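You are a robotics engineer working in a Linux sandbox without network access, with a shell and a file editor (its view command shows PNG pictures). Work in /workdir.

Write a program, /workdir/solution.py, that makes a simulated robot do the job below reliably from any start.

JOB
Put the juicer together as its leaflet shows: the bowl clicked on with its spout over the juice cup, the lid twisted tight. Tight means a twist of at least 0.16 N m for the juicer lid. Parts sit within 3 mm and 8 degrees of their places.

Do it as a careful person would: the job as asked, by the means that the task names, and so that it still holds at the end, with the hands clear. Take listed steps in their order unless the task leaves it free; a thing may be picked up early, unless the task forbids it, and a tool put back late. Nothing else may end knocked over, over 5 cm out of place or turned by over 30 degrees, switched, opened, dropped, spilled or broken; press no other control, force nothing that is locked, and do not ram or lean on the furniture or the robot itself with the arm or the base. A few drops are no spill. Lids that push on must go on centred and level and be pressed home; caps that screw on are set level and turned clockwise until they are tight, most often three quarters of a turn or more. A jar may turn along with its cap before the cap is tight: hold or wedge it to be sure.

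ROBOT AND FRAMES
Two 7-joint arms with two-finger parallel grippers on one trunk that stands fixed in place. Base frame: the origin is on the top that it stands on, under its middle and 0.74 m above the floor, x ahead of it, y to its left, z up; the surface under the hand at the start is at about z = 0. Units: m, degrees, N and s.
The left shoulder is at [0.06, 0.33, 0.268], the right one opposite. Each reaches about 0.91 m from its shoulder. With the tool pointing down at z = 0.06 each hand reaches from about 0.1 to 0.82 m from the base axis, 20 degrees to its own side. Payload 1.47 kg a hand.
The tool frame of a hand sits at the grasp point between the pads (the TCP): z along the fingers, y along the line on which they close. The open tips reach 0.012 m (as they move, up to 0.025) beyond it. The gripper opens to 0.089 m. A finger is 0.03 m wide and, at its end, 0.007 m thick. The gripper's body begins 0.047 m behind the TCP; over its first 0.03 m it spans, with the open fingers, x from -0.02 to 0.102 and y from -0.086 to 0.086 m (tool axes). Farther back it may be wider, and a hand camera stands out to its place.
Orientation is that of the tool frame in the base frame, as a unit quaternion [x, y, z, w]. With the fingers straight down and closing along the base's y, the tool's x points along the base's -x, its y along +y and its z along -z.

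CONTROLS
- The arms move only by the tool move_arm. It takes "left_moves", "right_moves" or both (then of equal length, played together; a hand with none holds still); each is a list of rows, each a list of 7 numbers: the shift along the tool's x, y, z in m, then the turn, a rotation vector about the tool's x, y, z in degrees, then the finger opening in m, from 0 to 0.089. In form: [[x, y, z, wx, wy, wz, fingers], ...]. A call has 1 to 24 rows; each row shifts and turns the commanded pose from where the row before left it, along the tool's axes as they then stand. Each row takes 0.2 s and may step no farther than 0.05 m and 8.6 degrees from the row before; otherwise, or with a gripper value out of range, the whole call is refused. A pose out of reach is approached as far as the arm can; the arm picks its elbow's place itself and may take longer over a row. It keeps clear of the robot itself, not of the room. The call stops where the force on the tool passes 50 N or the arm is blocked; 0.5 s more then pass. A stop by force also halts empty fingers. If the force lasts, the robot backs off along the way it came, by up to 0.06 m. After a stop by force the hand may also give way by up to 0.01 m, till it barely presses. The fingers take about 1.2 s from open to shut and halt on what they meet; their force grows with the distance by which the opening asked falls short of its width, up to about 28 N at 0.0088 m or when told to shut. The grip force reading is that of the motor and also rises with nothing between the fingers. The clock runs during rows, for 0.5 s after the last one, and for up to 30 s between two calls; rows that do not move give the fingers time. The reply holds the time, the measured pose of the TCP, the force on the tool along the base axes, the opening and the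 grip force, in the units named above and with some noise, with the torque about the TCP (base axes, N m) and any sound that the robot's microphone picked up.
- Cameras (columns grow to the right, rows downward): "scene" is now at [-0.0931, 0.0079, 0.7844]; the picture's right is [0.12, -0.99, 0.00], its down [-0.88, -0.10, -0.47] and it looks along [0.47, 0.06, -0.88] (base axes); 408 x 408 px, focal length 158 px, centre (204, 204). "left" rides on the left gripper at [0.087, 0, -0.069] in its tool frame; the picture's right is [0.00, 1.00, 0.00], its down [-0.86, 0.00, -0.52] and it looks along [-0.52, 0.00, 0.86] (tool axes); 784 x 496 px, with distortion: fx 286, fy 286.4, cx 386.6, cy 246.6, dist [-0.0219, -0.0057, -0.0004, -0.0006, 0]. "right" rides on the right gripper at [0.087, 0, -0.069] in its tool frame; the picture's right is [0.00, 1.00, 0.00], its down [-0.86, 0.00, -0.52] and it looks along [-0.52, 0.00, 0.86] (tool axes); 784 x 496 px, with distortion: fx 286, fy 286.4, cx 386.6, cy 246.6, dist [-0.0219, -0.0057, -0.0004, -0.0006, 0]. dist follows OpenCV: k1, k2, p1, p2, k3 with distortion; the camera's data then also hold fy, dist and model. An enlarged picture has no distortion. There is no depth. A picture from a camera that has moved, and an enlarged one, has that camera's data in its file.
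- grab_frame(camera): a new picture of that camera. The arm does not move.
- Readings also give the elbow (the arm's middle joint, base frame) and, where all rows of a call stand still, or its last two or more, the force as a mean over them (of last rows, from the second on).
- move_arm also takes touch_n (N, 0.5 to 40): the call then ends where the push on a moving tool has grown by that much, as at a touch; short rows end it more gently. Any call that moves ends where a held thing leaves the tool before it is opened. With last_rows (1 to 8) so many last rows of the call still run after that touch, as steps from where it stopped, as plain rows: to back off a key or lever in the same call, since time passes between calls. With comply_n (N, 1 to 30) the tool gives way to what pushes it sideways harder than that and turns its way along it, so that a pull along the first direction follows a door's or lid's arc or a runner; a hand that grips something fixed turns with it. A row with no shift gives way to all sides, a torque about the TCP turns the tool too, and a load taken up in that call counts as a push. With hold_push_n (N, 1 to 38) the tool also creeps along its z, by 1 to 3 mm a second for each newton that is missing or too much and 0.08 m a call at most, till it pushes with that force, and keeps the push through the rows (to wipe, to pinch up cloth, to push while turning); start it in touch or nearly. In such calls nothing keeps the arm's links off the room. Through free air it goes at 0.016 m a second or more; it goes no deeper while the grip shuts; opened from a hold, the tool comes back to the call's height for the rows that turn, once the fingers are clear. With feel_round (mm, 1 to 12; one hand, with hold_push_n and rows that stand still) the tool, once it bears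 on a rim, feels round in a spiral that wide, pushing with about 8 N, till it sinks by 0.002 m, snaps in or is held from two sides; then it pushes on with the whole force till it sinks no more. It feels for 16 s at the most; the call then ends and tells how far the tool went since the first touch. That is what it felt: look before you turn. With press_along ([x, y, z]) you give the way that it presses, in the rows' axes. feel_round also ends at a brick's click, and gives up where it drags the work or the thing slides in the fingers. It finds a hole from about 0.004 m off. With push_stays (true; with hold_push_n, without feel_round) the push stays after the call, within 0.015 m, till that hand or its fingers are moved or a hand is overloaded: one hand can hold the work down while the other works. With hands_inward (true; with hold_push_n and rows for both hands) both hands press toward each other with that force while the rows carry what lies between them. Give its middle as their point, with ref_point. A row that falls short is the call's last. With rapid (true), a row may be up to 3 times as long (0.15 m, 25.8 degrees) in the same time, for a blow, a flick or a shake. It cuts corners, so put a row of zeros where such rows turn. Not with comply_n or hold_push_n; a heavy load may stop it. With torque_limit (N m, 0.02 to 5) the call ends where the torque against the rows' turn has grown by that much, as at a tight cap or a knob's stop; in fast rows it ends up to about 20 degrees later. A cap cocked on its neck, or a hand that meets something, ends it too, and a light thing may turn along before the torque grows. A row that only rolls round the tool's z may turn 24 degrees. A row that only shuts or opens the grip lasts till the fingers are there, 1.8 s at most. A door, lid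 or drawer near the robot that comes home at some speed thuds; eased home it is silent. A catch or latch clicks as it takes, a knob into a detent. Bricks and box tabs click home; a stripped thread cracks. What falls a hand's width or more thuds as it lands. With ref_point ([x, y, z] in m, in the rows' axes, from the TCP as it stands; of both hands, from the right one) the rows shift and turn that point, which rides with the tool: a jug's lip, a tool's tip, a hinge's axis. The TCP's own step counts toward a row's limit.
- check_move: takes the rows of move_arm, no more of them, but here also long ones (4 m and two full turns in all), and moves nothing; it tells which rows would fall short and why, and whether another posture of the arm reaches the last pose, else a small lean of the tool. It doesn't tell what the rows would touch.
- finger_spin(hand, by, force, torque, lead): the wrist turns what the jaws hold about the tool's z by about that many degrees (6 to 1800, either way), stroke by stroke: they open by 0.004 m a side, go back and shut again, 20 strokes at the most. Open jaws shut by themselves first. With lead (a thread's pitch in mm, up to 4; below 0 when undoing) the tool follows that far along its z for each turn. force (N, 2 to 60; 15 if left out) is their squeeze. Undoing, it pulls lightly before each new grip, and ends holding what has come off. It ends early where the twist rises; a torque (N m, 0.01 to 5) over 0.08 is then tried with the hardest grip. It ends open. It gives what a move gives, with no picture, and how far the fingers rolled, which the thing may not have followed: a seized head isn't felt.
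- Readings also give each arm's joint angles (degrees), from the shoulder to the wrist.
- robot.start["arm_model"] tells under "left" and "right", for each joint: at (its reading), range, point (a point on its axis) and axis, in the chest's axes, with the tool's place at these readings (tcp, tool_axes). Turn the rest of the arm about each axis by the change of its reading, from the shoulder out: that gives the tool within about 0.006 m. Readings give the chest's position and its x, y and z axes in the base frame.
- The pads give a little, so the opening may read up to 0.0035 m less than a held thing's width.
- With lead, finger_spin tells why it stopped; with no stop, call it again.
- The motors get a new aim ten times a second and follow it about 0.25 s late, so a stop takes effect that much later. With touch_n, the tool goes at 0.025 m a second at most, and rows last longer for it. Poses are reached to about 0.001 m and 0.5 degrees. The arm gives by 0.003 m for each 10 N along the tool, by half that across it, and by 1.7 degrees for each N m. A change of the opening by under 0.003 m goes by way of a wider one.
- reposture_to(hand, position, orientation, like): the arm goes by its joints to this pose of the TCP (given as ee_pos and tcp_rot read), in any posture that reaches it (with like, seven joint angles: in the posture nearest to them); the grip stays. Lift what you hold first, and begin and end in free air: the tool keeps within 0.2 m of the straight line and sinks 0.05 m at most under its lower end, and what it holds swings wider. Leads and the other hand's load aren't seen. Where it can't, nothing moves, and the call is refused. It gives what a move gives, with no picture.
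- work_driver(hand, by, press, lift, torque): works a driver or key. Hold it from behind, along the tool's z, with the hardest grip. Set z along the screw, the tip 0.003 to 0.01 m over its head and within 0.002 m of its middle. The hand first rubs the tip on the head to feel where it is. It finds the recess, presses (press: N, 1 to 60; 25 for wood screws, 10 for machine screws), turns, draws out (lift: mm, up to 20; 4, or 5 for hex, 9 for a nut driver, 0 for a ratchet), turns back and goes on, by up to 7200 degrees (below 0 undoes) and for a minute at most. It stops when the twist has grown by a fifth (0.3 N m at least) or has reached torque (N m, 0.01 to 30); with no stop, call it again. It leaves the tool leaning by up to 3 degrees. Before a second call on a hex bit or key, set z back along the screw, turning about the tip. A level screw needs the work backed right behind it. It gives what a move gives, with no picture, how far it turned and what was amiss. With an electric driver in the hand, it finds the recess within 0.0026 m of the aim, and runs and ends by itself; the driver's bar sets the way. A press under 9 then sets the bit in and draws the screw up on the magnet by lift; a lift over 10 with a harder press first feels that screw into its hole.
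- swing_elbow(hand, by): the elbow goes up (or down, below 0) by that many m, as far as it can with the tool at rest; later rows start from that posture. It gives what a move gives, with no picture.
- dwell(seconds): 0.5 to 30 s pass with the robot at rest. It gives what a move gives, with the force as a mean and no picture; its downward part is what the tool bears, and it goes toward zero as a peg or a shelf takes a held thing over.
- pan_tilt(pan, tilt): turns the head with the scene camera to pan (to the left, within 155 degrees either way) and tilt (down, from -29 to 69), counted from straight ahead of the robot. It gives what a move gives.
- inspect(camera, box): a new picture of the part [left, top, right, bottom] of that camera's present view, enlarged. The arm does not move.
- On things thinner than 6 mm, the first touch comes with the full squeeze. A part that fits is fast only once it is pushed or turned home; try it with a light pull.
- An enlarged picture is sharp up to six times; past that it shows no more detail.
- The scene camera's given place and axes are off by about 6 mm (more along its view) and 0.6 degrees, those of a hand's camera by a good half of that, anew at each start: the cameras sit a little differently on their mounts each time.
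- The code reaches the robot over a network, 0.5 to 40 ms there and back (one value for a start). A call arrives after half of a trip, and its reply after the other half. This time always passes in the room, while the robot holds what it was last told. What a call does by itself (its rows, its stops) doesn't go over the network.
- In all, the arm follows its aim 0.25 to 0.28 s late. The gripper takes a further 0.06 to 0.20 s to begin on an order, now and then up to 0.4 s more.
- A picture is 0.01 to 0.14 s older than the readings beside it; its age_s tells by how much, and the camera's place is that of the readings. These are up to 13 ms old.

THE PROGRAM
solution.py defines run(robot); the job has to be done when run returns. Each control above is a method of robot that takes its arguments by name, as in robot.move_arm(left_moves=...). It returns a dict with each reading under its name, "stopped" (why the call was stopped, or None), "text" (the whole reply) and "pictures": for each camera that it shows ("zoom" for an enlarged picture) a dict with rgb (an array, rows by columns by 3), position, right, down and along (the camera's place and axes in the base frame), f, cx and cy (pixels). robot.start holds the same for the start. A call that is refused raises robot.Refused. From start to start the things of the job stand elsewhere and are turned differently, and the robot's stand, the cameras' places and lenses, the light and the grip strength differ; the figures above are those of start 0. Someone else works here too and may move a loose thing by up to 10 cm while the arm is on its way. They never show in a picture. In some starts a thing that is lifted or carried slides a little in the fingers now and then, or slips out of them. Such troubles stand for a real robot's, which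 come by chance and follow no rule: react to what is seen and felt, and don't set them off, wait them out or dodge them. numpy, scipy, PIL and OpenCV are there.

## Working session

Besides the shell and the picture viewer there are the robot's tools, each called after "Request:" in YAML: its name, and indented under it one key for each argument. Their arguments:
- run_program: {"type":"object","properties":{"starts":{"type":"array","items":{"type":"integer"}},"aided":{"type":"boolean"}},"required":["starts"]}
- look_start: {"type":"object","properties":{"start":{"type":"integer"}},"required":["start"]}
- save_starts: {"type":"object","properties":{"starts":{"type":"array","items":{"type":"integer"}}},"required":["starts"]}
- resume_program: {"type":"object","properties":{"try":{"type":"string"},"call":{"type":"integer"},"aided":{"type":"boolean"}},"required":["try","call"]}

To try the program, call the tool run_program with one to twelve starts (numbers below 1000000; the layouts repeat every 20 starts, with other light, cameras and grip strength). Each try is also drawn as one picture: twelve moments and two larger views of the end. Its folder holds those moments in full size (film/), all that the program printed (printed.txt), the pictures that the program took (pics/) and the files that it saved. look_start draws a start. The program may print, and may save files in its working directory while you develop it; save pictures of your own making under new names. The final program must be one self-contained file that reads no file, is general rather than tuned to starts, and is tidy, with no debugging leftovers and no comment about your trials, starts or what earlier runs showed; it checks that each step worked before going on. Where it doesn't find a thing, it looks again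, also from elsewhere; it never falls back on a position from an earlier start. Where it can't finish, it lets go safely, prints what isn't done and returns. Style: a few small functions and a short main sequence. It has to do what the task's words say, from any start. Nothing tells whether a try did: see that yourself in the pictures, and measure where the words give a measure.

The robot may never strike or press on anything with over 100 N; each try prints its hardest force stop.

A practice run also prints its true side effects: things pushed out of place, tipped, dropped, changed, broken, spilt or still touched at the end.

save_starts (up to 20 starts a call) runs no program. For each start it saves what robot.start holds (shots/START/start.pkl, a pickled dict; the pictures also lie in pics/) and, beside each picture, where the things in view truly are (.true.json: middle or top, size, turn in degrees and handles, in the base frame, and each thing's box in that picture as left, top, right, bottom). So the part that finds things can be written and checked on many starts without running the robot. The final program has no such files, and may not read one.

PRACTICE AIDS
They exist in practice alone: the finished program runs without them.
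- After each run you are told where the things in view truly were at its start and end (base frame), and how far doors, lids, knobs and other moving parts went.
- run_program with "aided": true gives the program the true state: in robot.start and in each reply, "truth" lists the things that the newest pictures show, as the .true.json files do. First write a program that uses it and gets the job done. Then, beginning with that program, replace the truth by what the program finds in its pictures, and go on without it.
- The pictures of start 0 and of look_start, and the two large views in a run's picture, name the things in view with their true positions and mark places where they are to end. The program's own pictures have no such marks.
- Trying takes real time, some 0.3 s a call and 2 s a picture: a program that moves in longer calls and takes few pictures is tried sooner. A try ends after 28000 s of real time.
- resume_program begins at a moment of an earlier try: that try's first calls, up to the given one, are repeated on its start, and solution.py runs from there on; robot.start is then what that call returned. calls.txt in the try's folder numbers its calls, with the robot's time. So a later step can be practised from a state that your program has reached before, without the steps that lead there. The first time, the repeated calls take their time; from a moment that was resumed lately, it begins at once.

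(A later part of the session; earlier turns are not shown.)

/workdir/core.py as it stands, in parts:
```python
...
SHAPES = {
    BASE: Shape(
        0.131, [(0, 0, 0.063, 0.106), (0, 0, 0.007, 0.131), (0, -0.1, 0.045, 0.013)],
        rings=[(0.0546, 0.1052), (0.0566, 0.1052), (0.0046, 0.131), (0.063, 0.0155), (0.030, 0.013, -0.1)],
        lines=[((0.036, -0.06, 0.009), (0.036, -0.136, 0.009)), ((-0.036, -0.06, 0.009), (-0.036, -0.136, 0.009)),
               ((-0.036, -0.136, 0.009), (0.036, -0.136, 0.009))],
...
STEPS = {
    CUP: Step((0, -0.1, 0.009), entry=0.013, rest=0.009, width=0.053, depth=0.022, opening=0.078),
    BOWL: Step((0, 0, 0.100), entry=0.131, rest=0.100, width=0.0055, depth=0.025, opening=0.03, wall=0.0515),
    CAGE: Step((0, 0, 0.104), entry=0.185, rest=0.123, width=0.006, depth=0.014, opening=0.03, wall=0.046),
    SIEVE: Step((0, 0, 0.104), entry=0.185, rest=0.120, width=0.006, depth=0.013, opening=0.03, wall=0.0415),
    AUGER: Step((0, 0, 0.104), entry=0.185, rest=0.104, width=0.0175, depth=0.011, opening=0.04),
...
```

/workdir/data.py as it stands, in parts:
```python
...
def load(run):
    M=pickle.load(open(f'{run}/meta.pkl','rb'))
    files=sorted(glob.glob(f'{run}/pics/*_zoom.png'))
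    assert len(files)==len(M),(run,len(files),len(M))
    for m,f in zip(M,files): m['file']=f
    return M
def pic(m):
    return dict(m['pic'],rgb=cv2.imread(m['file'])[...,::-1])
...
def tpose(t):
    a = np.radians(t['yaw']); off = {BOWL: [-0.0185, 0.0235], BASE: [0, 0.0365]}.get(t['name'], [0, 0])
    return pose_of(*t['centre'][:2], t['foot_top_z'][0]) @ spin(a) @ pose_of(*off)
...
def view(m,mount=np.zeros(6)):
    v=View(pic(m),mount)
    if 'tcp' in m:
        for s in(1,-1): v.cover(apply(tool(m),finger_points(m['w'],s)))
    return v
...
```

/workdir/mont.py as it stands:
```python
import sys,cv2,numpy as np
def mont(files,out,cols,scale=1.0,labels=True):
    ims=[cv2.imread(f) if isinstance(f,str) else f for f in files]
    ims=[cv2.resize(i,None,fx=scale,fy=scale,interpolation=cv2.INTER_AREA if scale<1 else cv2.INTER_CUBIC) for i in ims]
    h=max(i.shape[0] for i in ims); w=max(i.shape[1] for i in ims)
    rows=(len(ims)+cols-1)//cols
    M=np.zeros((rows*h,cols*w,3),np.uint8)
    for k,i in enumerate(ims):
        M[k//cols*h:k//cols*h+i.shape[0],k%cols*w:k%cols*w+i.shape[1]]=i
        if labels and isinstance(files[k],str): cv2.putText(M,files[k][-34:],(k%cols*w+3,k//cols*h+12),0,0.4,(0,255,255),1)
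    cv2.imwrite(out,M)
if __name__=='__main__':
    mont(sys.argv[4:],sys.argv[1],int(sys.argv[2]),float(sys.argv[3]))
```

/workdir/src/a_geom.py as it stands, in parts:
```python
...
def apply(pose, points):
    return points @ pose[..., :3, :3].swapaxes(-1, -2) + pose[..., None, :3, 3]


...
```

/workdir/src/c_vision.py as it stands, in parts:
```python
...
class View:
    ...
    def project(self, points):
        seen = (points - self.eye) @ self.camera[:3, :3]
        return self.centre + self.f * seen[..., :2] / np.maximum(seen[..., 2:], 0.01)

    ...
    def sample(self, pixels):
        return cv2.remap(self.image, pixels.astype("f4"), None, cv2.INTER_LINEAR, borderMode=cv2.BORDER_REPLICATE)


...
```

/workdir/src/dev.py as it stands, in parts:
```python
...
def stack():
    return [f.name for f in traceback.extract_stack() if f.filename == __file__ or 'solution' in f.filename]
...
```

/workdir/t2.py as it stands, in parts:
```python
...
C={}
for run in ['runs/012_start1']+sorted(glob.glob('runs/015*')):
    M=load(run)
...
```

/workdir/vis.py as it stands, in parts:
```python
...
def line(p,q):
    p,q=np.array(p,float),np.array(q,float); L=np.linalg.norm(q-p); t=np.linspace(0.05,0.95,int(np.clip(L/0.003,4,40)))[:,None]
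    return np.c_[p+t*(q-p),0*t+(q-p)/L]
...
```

```bash
cd /workdir && python3 -c "
from data import *
M=load('runs/015_start2')
for m in M: print(m['n'],m['cam'],m['name'],m['stack'][:50],m['box'],m['file'].split('/')[-1], round(m['pic']['f']))
print(M[3]['truth'])
print(pic(M[0])['rgb'].shape,pic(M[1])['rgb'].shape)
"
```

```text
9 scene over survey [110, 110, 300, 300] 011_zoom.png 450
10 left over survey [130, 0, 654, 331] 012_zoom.png 404
11 right over survey [130, 0, 654, 331] 013_zoom.png 404
14 left juicer base survey>look [166, 82, 513, 302] 017_zoom.png 633
16 left juicer base survey>look [201, 86, 576, 323] 019_zoom.png 586
19 left juicer base survey>look [224, 4, 616, 252] 023_zoom.png 550
22 left juicer base survey>look [122, 0, 625, 318] 026_zoom.png 422
26 right juicer base survey>look [140, 55, 454, 254] 031_zoom.png 693
28 right juicer base survey>look [191, 0, 702, 323] 034_zoom.png 410
31 right juicer base survey>look [327, 65, 623, 252] 037_zoom.png 735
33 right juicer base survey>look [142, 85, 572, 358] 040_zoom.png 508
38 left juice cup pick>locate>look [243, 129, 533, 313] 046_zoom.png 765
46 left juice cup lower>in_hand>look [194, 172, 581, 417] 056_zoom.png 566
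51 left juice cup lower>in_hand>look [193, 172, 581, 417] 061_zoom.png 564
56 left juice cup lower>in_hand>look [193, 172, 581, 417] 067_zoom.png 564
64 left juice cup verify>look [207, 109, 571, 339] 076_zoom.png 606
68 right juicing bowl pick>locate>look [287, 49, 734, 332] 081_zoom.png 467
78 right juicing bowl lower>in_hand>look [205, 69, 784, 435] 093_zoom.png 345
81 right juicing bowl lower>in_hand>look [207, 67, 784, 431] 096_zoom.png 347
86 right juicing bowl lower>in_hand>look [207, 66, 784, 431] 102_zoom.png 346
94 right juicing bowl verify>look [271, 39, 758, 347] 111_zoom.png 420
98 left wiper cage pick>locate>look [127, 90, 497, 324] 116_zoom.png 590
107 left wiper cage lower>in_hand>look [31, 115, 500, 412] 126_zoom.png 449
112 left wiper cage lower>in_hand>look [31, 115, 500, 412] 131_zoom.png 449
117 left wiper cage lower>in_hand>look [31, 115, 500, 412] 137_zoom.png 449
125 left wiper cage verify>look [119, 90, 499, 330] 145_zoom.png 574
128 right juicer sieve pick>locate>look [291, 105, 631, 320] 149_zoom.png 644
139 right juicer sieve lower>in_hand>look [271, 131, 708, 407] 161_zoom.png 489
141 right juicer sieve lower>in_hand>look [270, 130, 702, 403] 163_zoom.png 496
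143 right juicer sieve lower>in_hand>look [270, 130, 702, 403] 165_zoom.png 496
151 right juicer sieve verify>look [273, 106, 623, 328] 174_zoom.png 627
153 right auger pick>locate>look [258, 132, 525, 301] 176_zoom.png 832
161 right auger lower>in_hand>look [205, 161, 561, 386] 185_zoom.png 619
166 right auger lower>in_hand>look [205, 161, 561, 386] 190_zoom.png 619
168 right auger lower>in_hand>look [205, 161, 560, 386] 192_zoom.png 621
176 right auger verify>look [230, 144, 530, 333] 201_zoom.png 740
180 left juicer lid pick>locate>look [184, 84, 578, 333] 206_zoom.png 557
192 left juicer lid lower>in_hand>look [112, 112, 672, 467] 219_zoom.png 378
195 left juicer lid lower>in_hand>look [112, 112, 673, 467] 222_zoom.png 377
200 left juicer lid lower>in_hand>look [112, 112, 673, 467] 227_zoom.png 377
223 left juicer lid verify>look [187, 94, 595, 352] 252_zoom.png 538
226 left pusher pick>locate>look [262, 142, 513, 301] 255_zoom.png 886
237 left pusher lower>in_hand>look [205, 166, 565, 393] 266_zoom.png 612
242 left pusher lower>in_hand>look [205, 165, 565, 393] 272_zoom.png 612
244 left pusher lower>in_hand>look [205, 165, 565, 393] 274_zoom.png 612
249 left pusher verify>look [236, 147, 531, 334] 279_zoom.png 753
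{'juicer base': {'name': 'juicer base', 'centre': [0.315, 0.224, 0.066], 'size': [0.126, 0.199, 0.131], 'yaw': 123.0, 'tilt': 0, 'foot_top_z': [0.0, 0.131]}, 'wiper cage': {'name': 'wiper cage', 'centre': [0.406, 0.594, 0.042], 'size': [0.096, 0.096, 0.076], 'yaw': -17.0, 'tilt': 0, 'foot_top_z': [0.004, 0.08]}, 'juicer sieve': {'name': 'juicer sieve', 'centre': [0.272, -0.3, 0.043], 'size': [0.087, 0.087, 0.078], 'yaw': -91.0, 'tilt': 0, 'foot_top_z': [0.004, 0.082]}, 'auger': {'name': 'auger', 'centre': [0.437, -0.142, 0.043], 'size': [0.054, 0.054, 0.078], 'yaw': 87.0, 'tilt': 0, 'foot_top_z': [0.004, 0.082]}, 'pusher': {'name': 'pusher', 'centre': [0.301, 0.402, 0.042], 'size': [0.049, 0.049, 0.076], 'yaw': 17.0, 'tilt': 0, 'foot_top_z': [0.004, 0.08]}, 'juice cup': {'name': 'juice cup', 'centre': [0.244, 0.545, 0.037], 'size': [0.054, 0.054, 0.066], 'yaw': 152.0, 'tilt': 0, 'foot_top_z': [0.004, 0.07]}, 'juicing bowl': {'name': 'juicing bowl', 'centre': [0.257, -0.136, 0.047], 'size': [0.142, 0.152, 0.085], 'yaw': 166.0, 'tilt': 0, 'foot_top_z': [0.004, 0.089]}, 'juicer lid': {'name': 'juicer lid', 'centre': [0.453, 0.45, 0.041], 'size': [0.112, 0.112, 0.074], 'yaw': -90.0, 'tilt': 0, 'foot_top_z': [0.004, 0.078]}, 'juicer leaflet': {'name': 'juicer leaflet', 'centre': [0.546, 0.15, 0.133], 'size': [0.42, 0.193, 0.265], 'yaw': -90.0, 'tilt': 0, 'foot_top_z': [0.0, 0.265]}, 'right juicer tray': {'name': 'right juicer tray', 'centre': [0.358, -0.215, 0.006], 'size': [0.27, 0.33, 0.011], 'yaw': -90.0, 'tilt': 0, 'foot_top_z': [0.0, 0.011]}, 'left juicer tray': {'name': 'left juicer tray', 'centre': [0.358, 0.515, 0.006], 'size': [0.27, 0.33, 0.011], 'yaw': -90.0, 'tilt': 0, 'foot_top_z': [0.0, 0.011]}}
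(408, 408, 3) (501, 784, 3)
```

```bash
cd /workdir && P=runs/015_start2/pics; python3 mont.py v/a.png 2 1 $P/012_zoom.png $P/013_zoom.png runs/015_start5/pics/012_zoom.png runs/015_start5/pics/013_zoom.png runs/015_start8/pics/012_zoom.png runs/015_start8/pics/013_zoom.png; cp v/a.png v/b.png;  python3 mont.py v/a.png 3 0.66 $P/{046,056,081,093,116,126,149,161,176,185,206,219,255,266,279}_zoom.png
```

```text
[ WARN:0@0.052] global loadsave.cpp:275 findDecoder imread_('runs/015_start5/pics/013_zoom.png'): can't open/read file: check file path/integrity
Traceback (most recent call last):
  File "/workdir/mont.py", line 13, in <module>
    mont(sys.argv[4:],sys.argv[1],int(sys.argv[2]),float(sys.argv[3]))
    ~~~~^^^^^^^^^^^^^^^^^^^^^^^^^^^^^^^^^^^^^^^^^^^^^^^^^^^^^^^^^^^^^^
  File "/workdir/mont.py", line 4, in mont
    ims=[cv2.resize(i,None,fx=scale,fy=scale,interpolation=cv2.INTER_AREA if scale<1 else cv2.INTER_CUBIC) for i in ims]
         ~~~~~~~~~~^^^^^^^^^^^^^^^^^^^^^^^^^^^^^^^^^^^^^^^^^^^^^^^^^^^^^^^^^^^^^^^^^^^^^^^^^^^^^^^^^^^^^^^
cv2.error: OpenCV(4.12.0) /io/opencv/modules/imgproc/src/resize.cpp:4208: error: (-215:Assertion failed) !ssize.empty() in function 'resize'
```

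View /workdir/v/b.png

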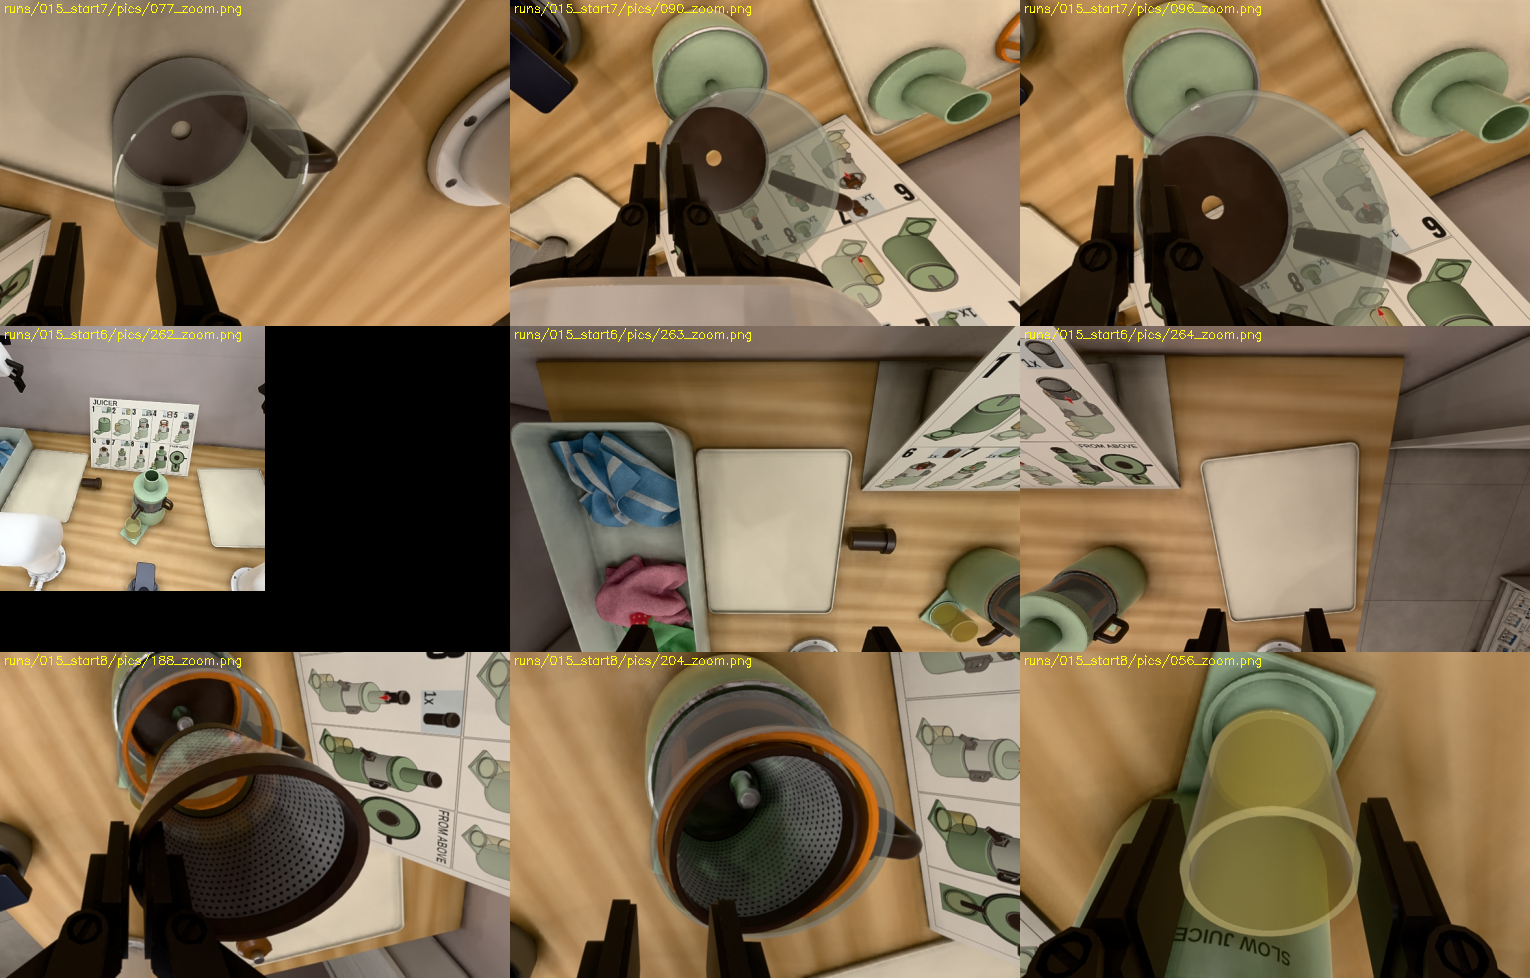

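View /workdir/v/a.png

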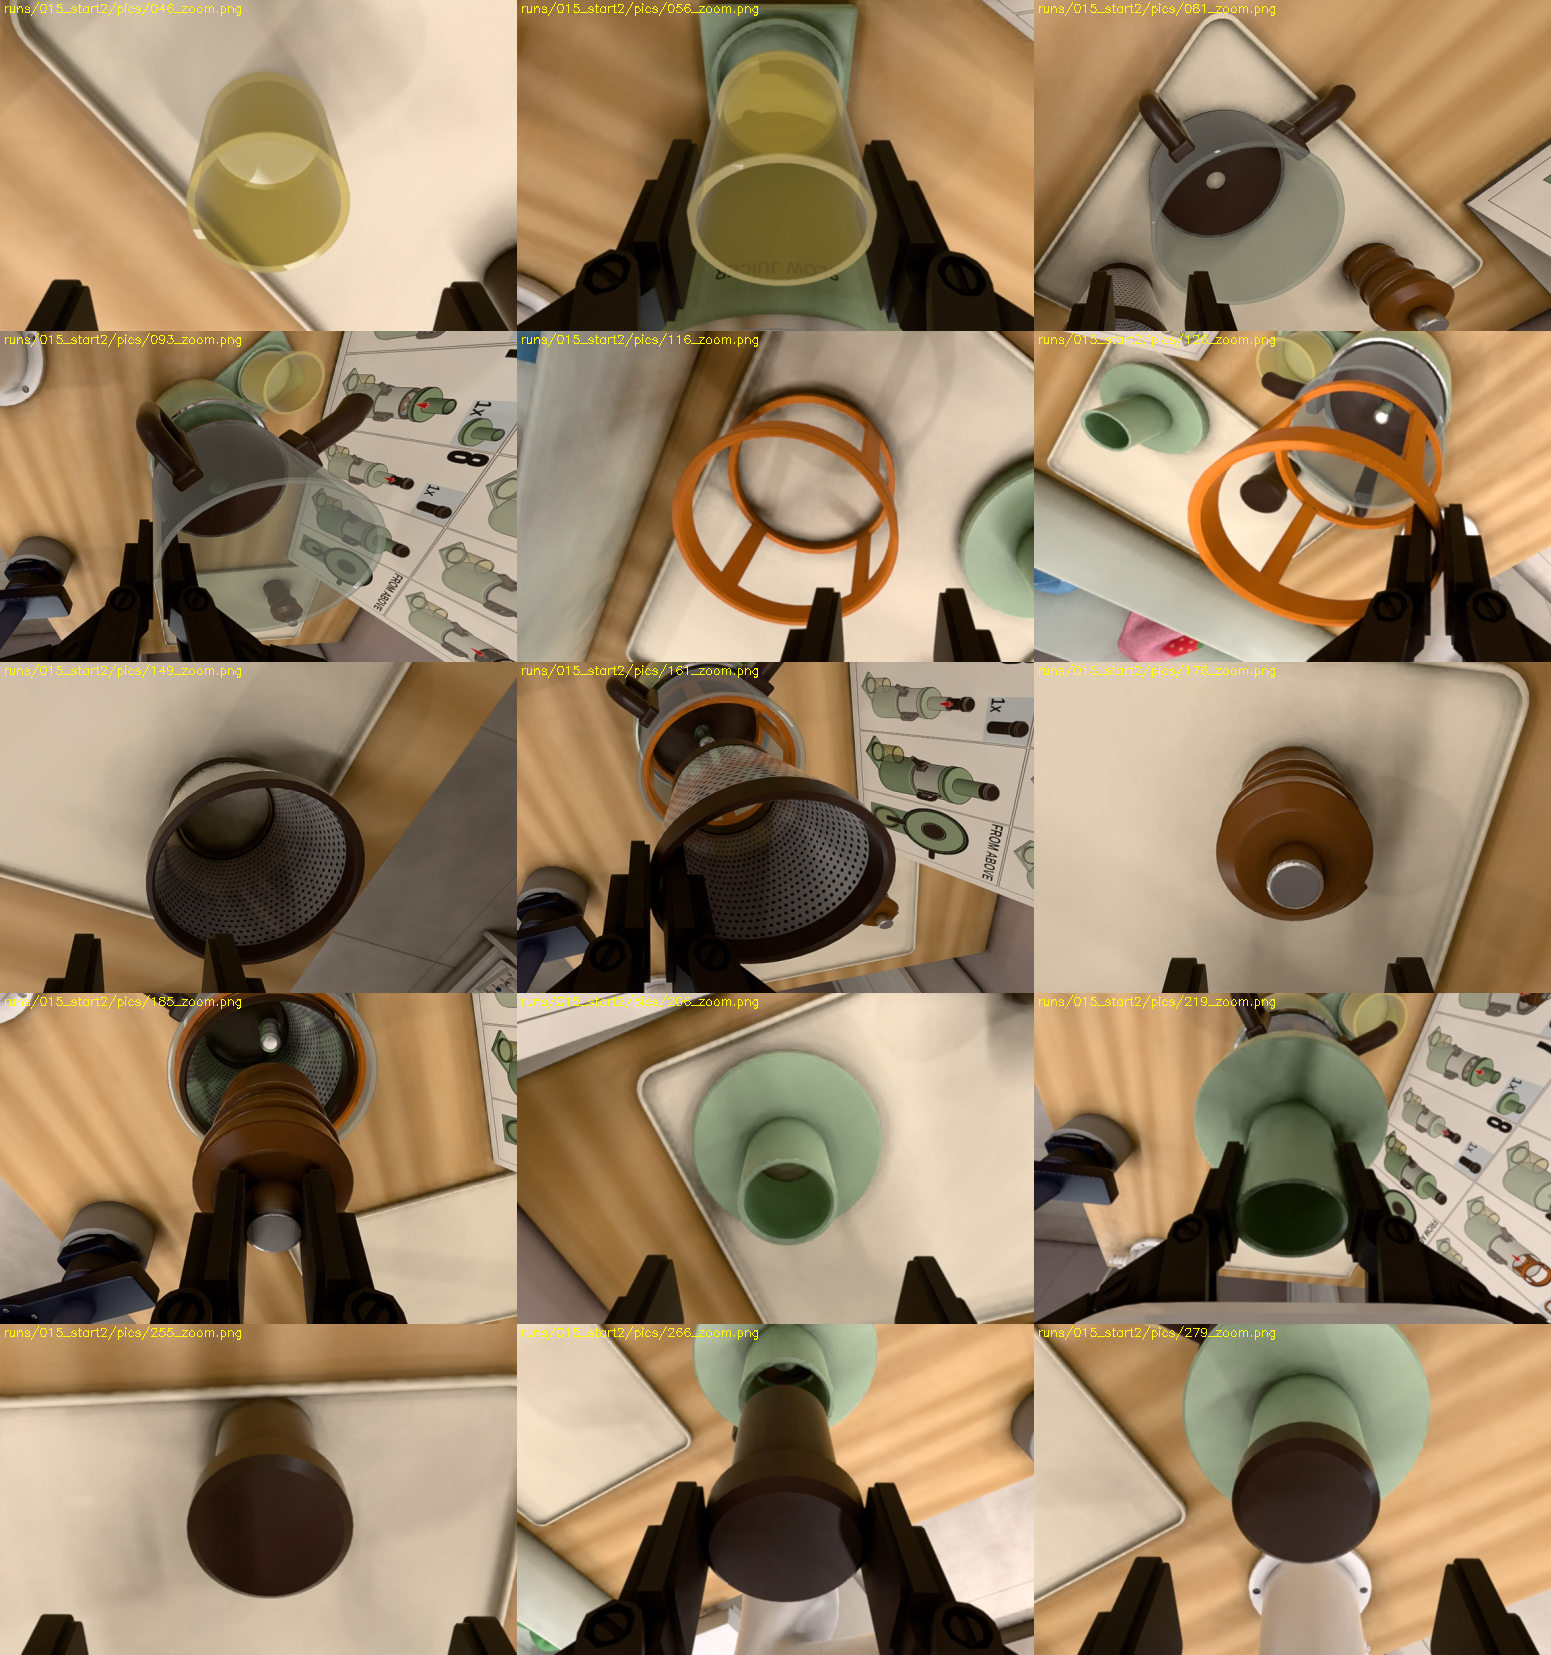

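```bash
cd /workdir && python3 -c "
from data import *
from mont import mont
F=[]
for r in (2,5,8):
    M=load('runs/015_start%d'%r); F+=[M[1]['file'],M[2]['file']]
mont(F,'v/b.png',2)
F=[load('runs/015_start%d'%r)[0]['file'] for r in range(2,10)]
mont(F,'v/a.png',4)
"
```

```text
(no output)
```

View /workdir/v/b.png

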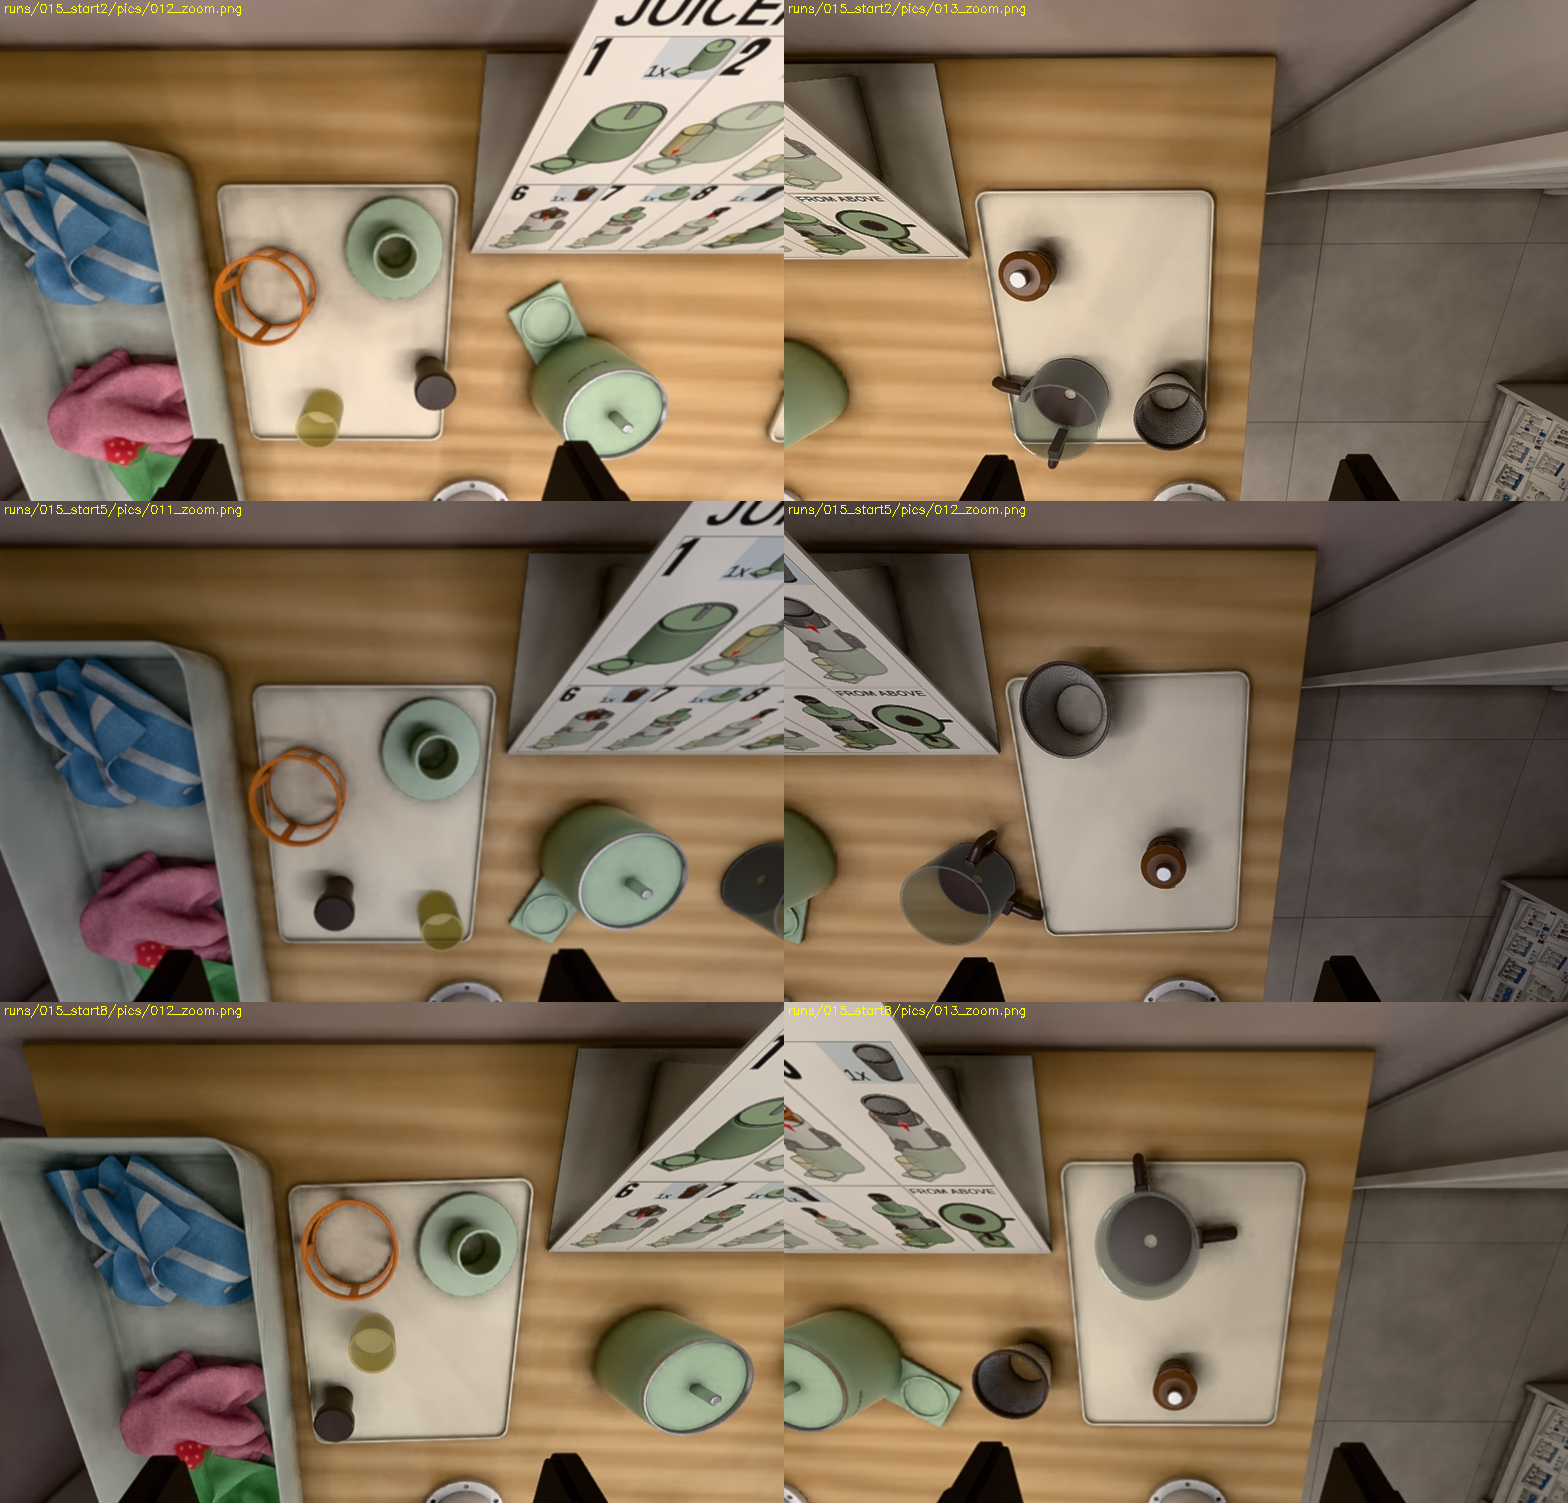

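View /workdir/v/a.png

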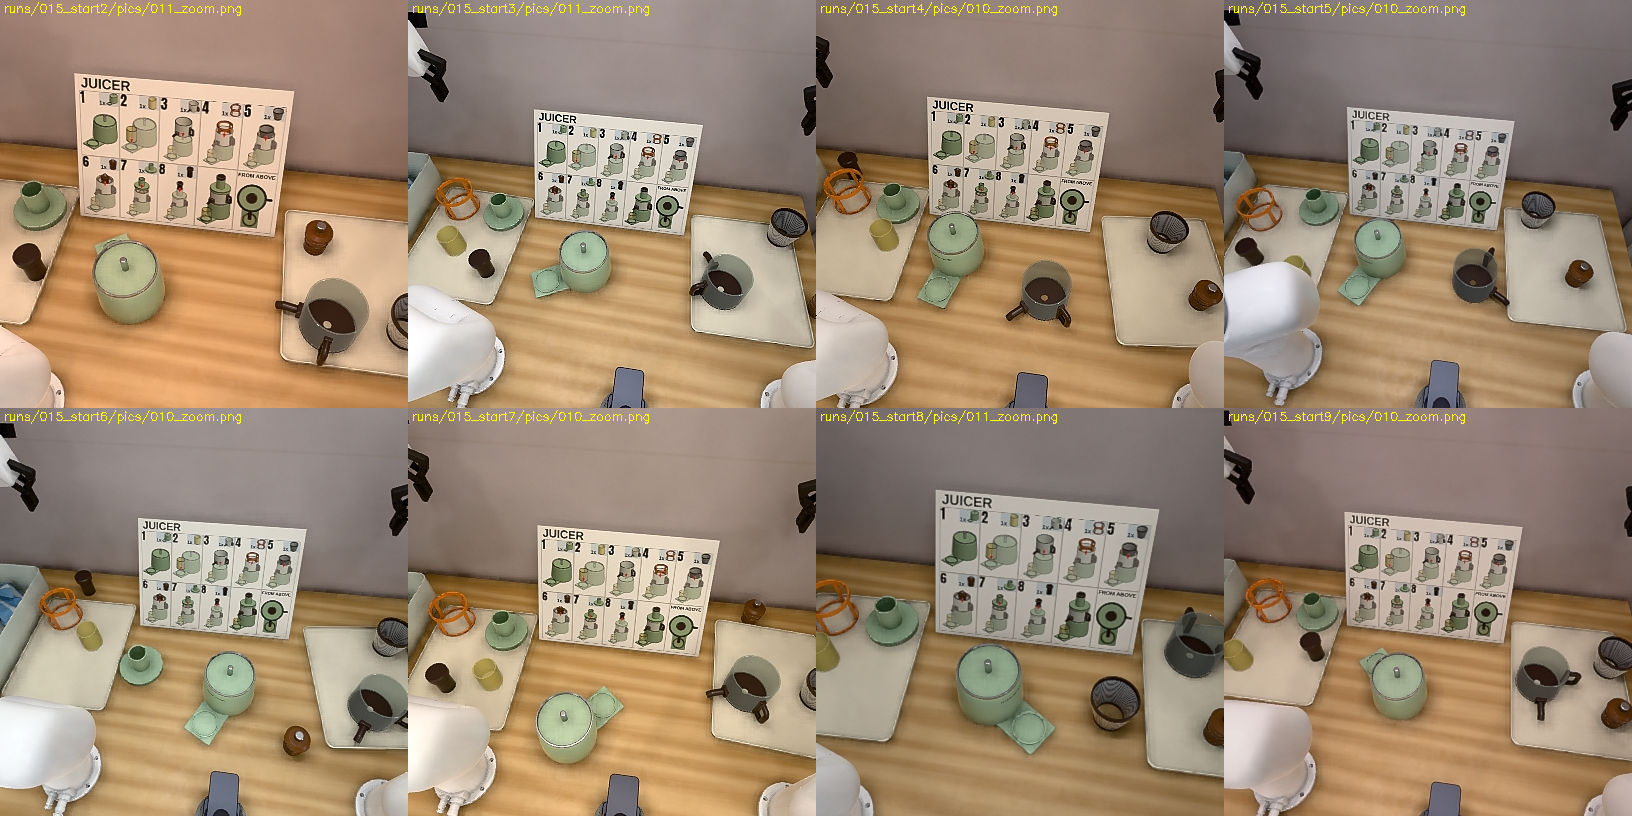

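```bash
cd /workdir && cat > t3.py <<'E'
from data import *
from mont import mont
C=pickle.load(open('cal.pkl','rb'))
RUNS=['runs/012_start1']+sorted(glob.glob('runs/015*'))
def items(name,key):
    for run in RUNS:
        for m in load(run):
            if m['name']==name and key in m['stack'] and not(run.endswith('4') and m['cam']=='right'):
                yield run,m,view(m,C[run,m['cam']][0]),tpose(m['truth'][name])
if __name__=='__main__':
  out=[]
  for name in STEPS:
    S=SHAPES[name]; R=np.arange(0.002,0.062,0.00025); Z=np.arange(-0.004,0.092,0.00025)
    acc=np.zeros((len(Z),len(R)))
    for run,m,v,T in items(name,'locate'):
        a=np.linspace(0,2*np.pi,48,endpoint=False)
        rr,zz=np.meshgrid(R,Z)
        s=0
        for t in a:
            P=apply(T,np.stack([rr*np.cos(t),rr*np.sin(t),zz],-1).reshape(-1,3)); uv=v.project(P)
            n=(v.project(P+1e-4*T[:3,:3]@[-np.sin(t),np.cos(t),0])-uv)[:,::-1]*[1,-1]; n/=np.linalg.norm(n,axis=1,keepdims=True)
            uv=uv.reshape(*rr.shape,2); n=n.reshape(uv.shape)
            g=np.linalg.norm(v.sample(uv+n)-v.sample(uv-n),axis=-1)
            s=s+np.sqrt(np.minimum(g,0.08))
        acc+=s
    acc-=acc.min(); acc/=acc.max()
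    im=cv2.applyColorMap((acc**1.5*255).astype('u1')[::-1],cv2.COLORMAP_TURBO); im=cv2.resize(im,None,fx=1.6,fy=1.6)
    for r in range(10,62,10): x=int((r-2)*4*1.6); cv2.line(im,(x,0),(x,8),(255,255,255)); cv2.putText(im,str(r),(x-8,20),0,.4,(255,255,255))
    for z in range(0,92,10): y=int(im.shape[0]-(z+4)*4*1.6); cv2.line(im,(0,y),(8,y),(255,255,255)); cv2.putText(im,str(z),(10,y+4),0,.4,(255,255,255))
    out.append(im)
    from scipy.ndimage import maximum_filter
    pk=np.argwhere((acc==maximum_filter(acc,7))&(acc>0.45)); pk=pk[np.argsort(-acc[pk[:,0],pk[:,1]])][:12]
    print(name,[(round(R[j]*1000,1),round(Z[i]*1000,1),round(acc[i,j],2)) for i,j in pk])
  mont(out,'v/a.png',4)
E
python3 t3.py | sed 's/np.float64//g; s/((/(/g; s/), (/ /g'
```

```text
juice cup [(27.0 65.8 1.0) 26.8 -1.5 0.87) 24.0 66.0 0.86) 26.0 63.0 0.83) 24.0 4.0 0.79) 27.5 2.5 0.7) 24.8 68.8 0.64) 25.0 7.5 0.51) 11.8 28.5 0.47) 17.8 77.3 0.47) 2.0 5.5 0.47))]
juicing bowl [(6.8 3.0 1.0) 52.8 0.5 0.89) 2.0 14.8 0.81) 51.3 84.8 0.64) 50.3 85.5 0.63) 2.0 76.5 0.61) 48.0 6.5 0.6) 47.8 8.3 0.6) 2.8 81.3 0.5))]
wiper cage [(48.3 7.5 1.0) 44.5 7.5 0.94) 46.5 -4.0 0.94) 43.5 2.5 0.94) 48.0 1.5 0.91) 48.3 75.8 0.9) 45.3 77.0 0.84) 45.5 12.5 0.84) 44.5 75.0 0.83) 42.8 67.8 0.81) 47.0 61.3 0.79) 52.8 -0.5 0.78))]
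juicer sieve [(28.3 4.5 1.0) 29.3 1.5 0.95) 26.8 -0.7 0.93) 26.3 -2.0 0.92) 28.8 -4.0 0.92) 2.0 57.0 0.87) 24.5 14.3 0.87) 24.0 13.0 0.86) 25.3 10.3 0.86) 2.0 55.3 0.86) 36.0 31.8 0.85) 35.5 30.0 0.84))]
auger [(9.0 79.3 1.0) 27.3 56.0 0.86) 2.0 61.5 0.77) 2.0 65.5 0.72) 27.0 49.3 0.67) 4.3 57.0 0.67) 2.0 58.5 0.66) 21.5 3.5 0.65) 22.0 5.3 0.65) 20.3 -1.5 0.62) 23.0 21.5 0.62) 21.0 26.5 0.61))]
juicer lid [(20.0 72.8 1.0) 21.3 76.3 0.85) 21.5 70.0 0.82) 23.0 74.0 0.78) 56.3 14.3 0.75) 21.3 9.3 0.71) 20.5 11.0 0.7) 2.8 33.0 0.67) 3.3 44.8 0.66) 6.0 39.8 0.65) 25.0 1.8 0.65) 7.3 37.3 0.65))]
pusher [(24.3 73.3 1.0) 21.5 76.5 0.75) 19.3 2.0 0.59) 19.0 1.0 0.59))]
```

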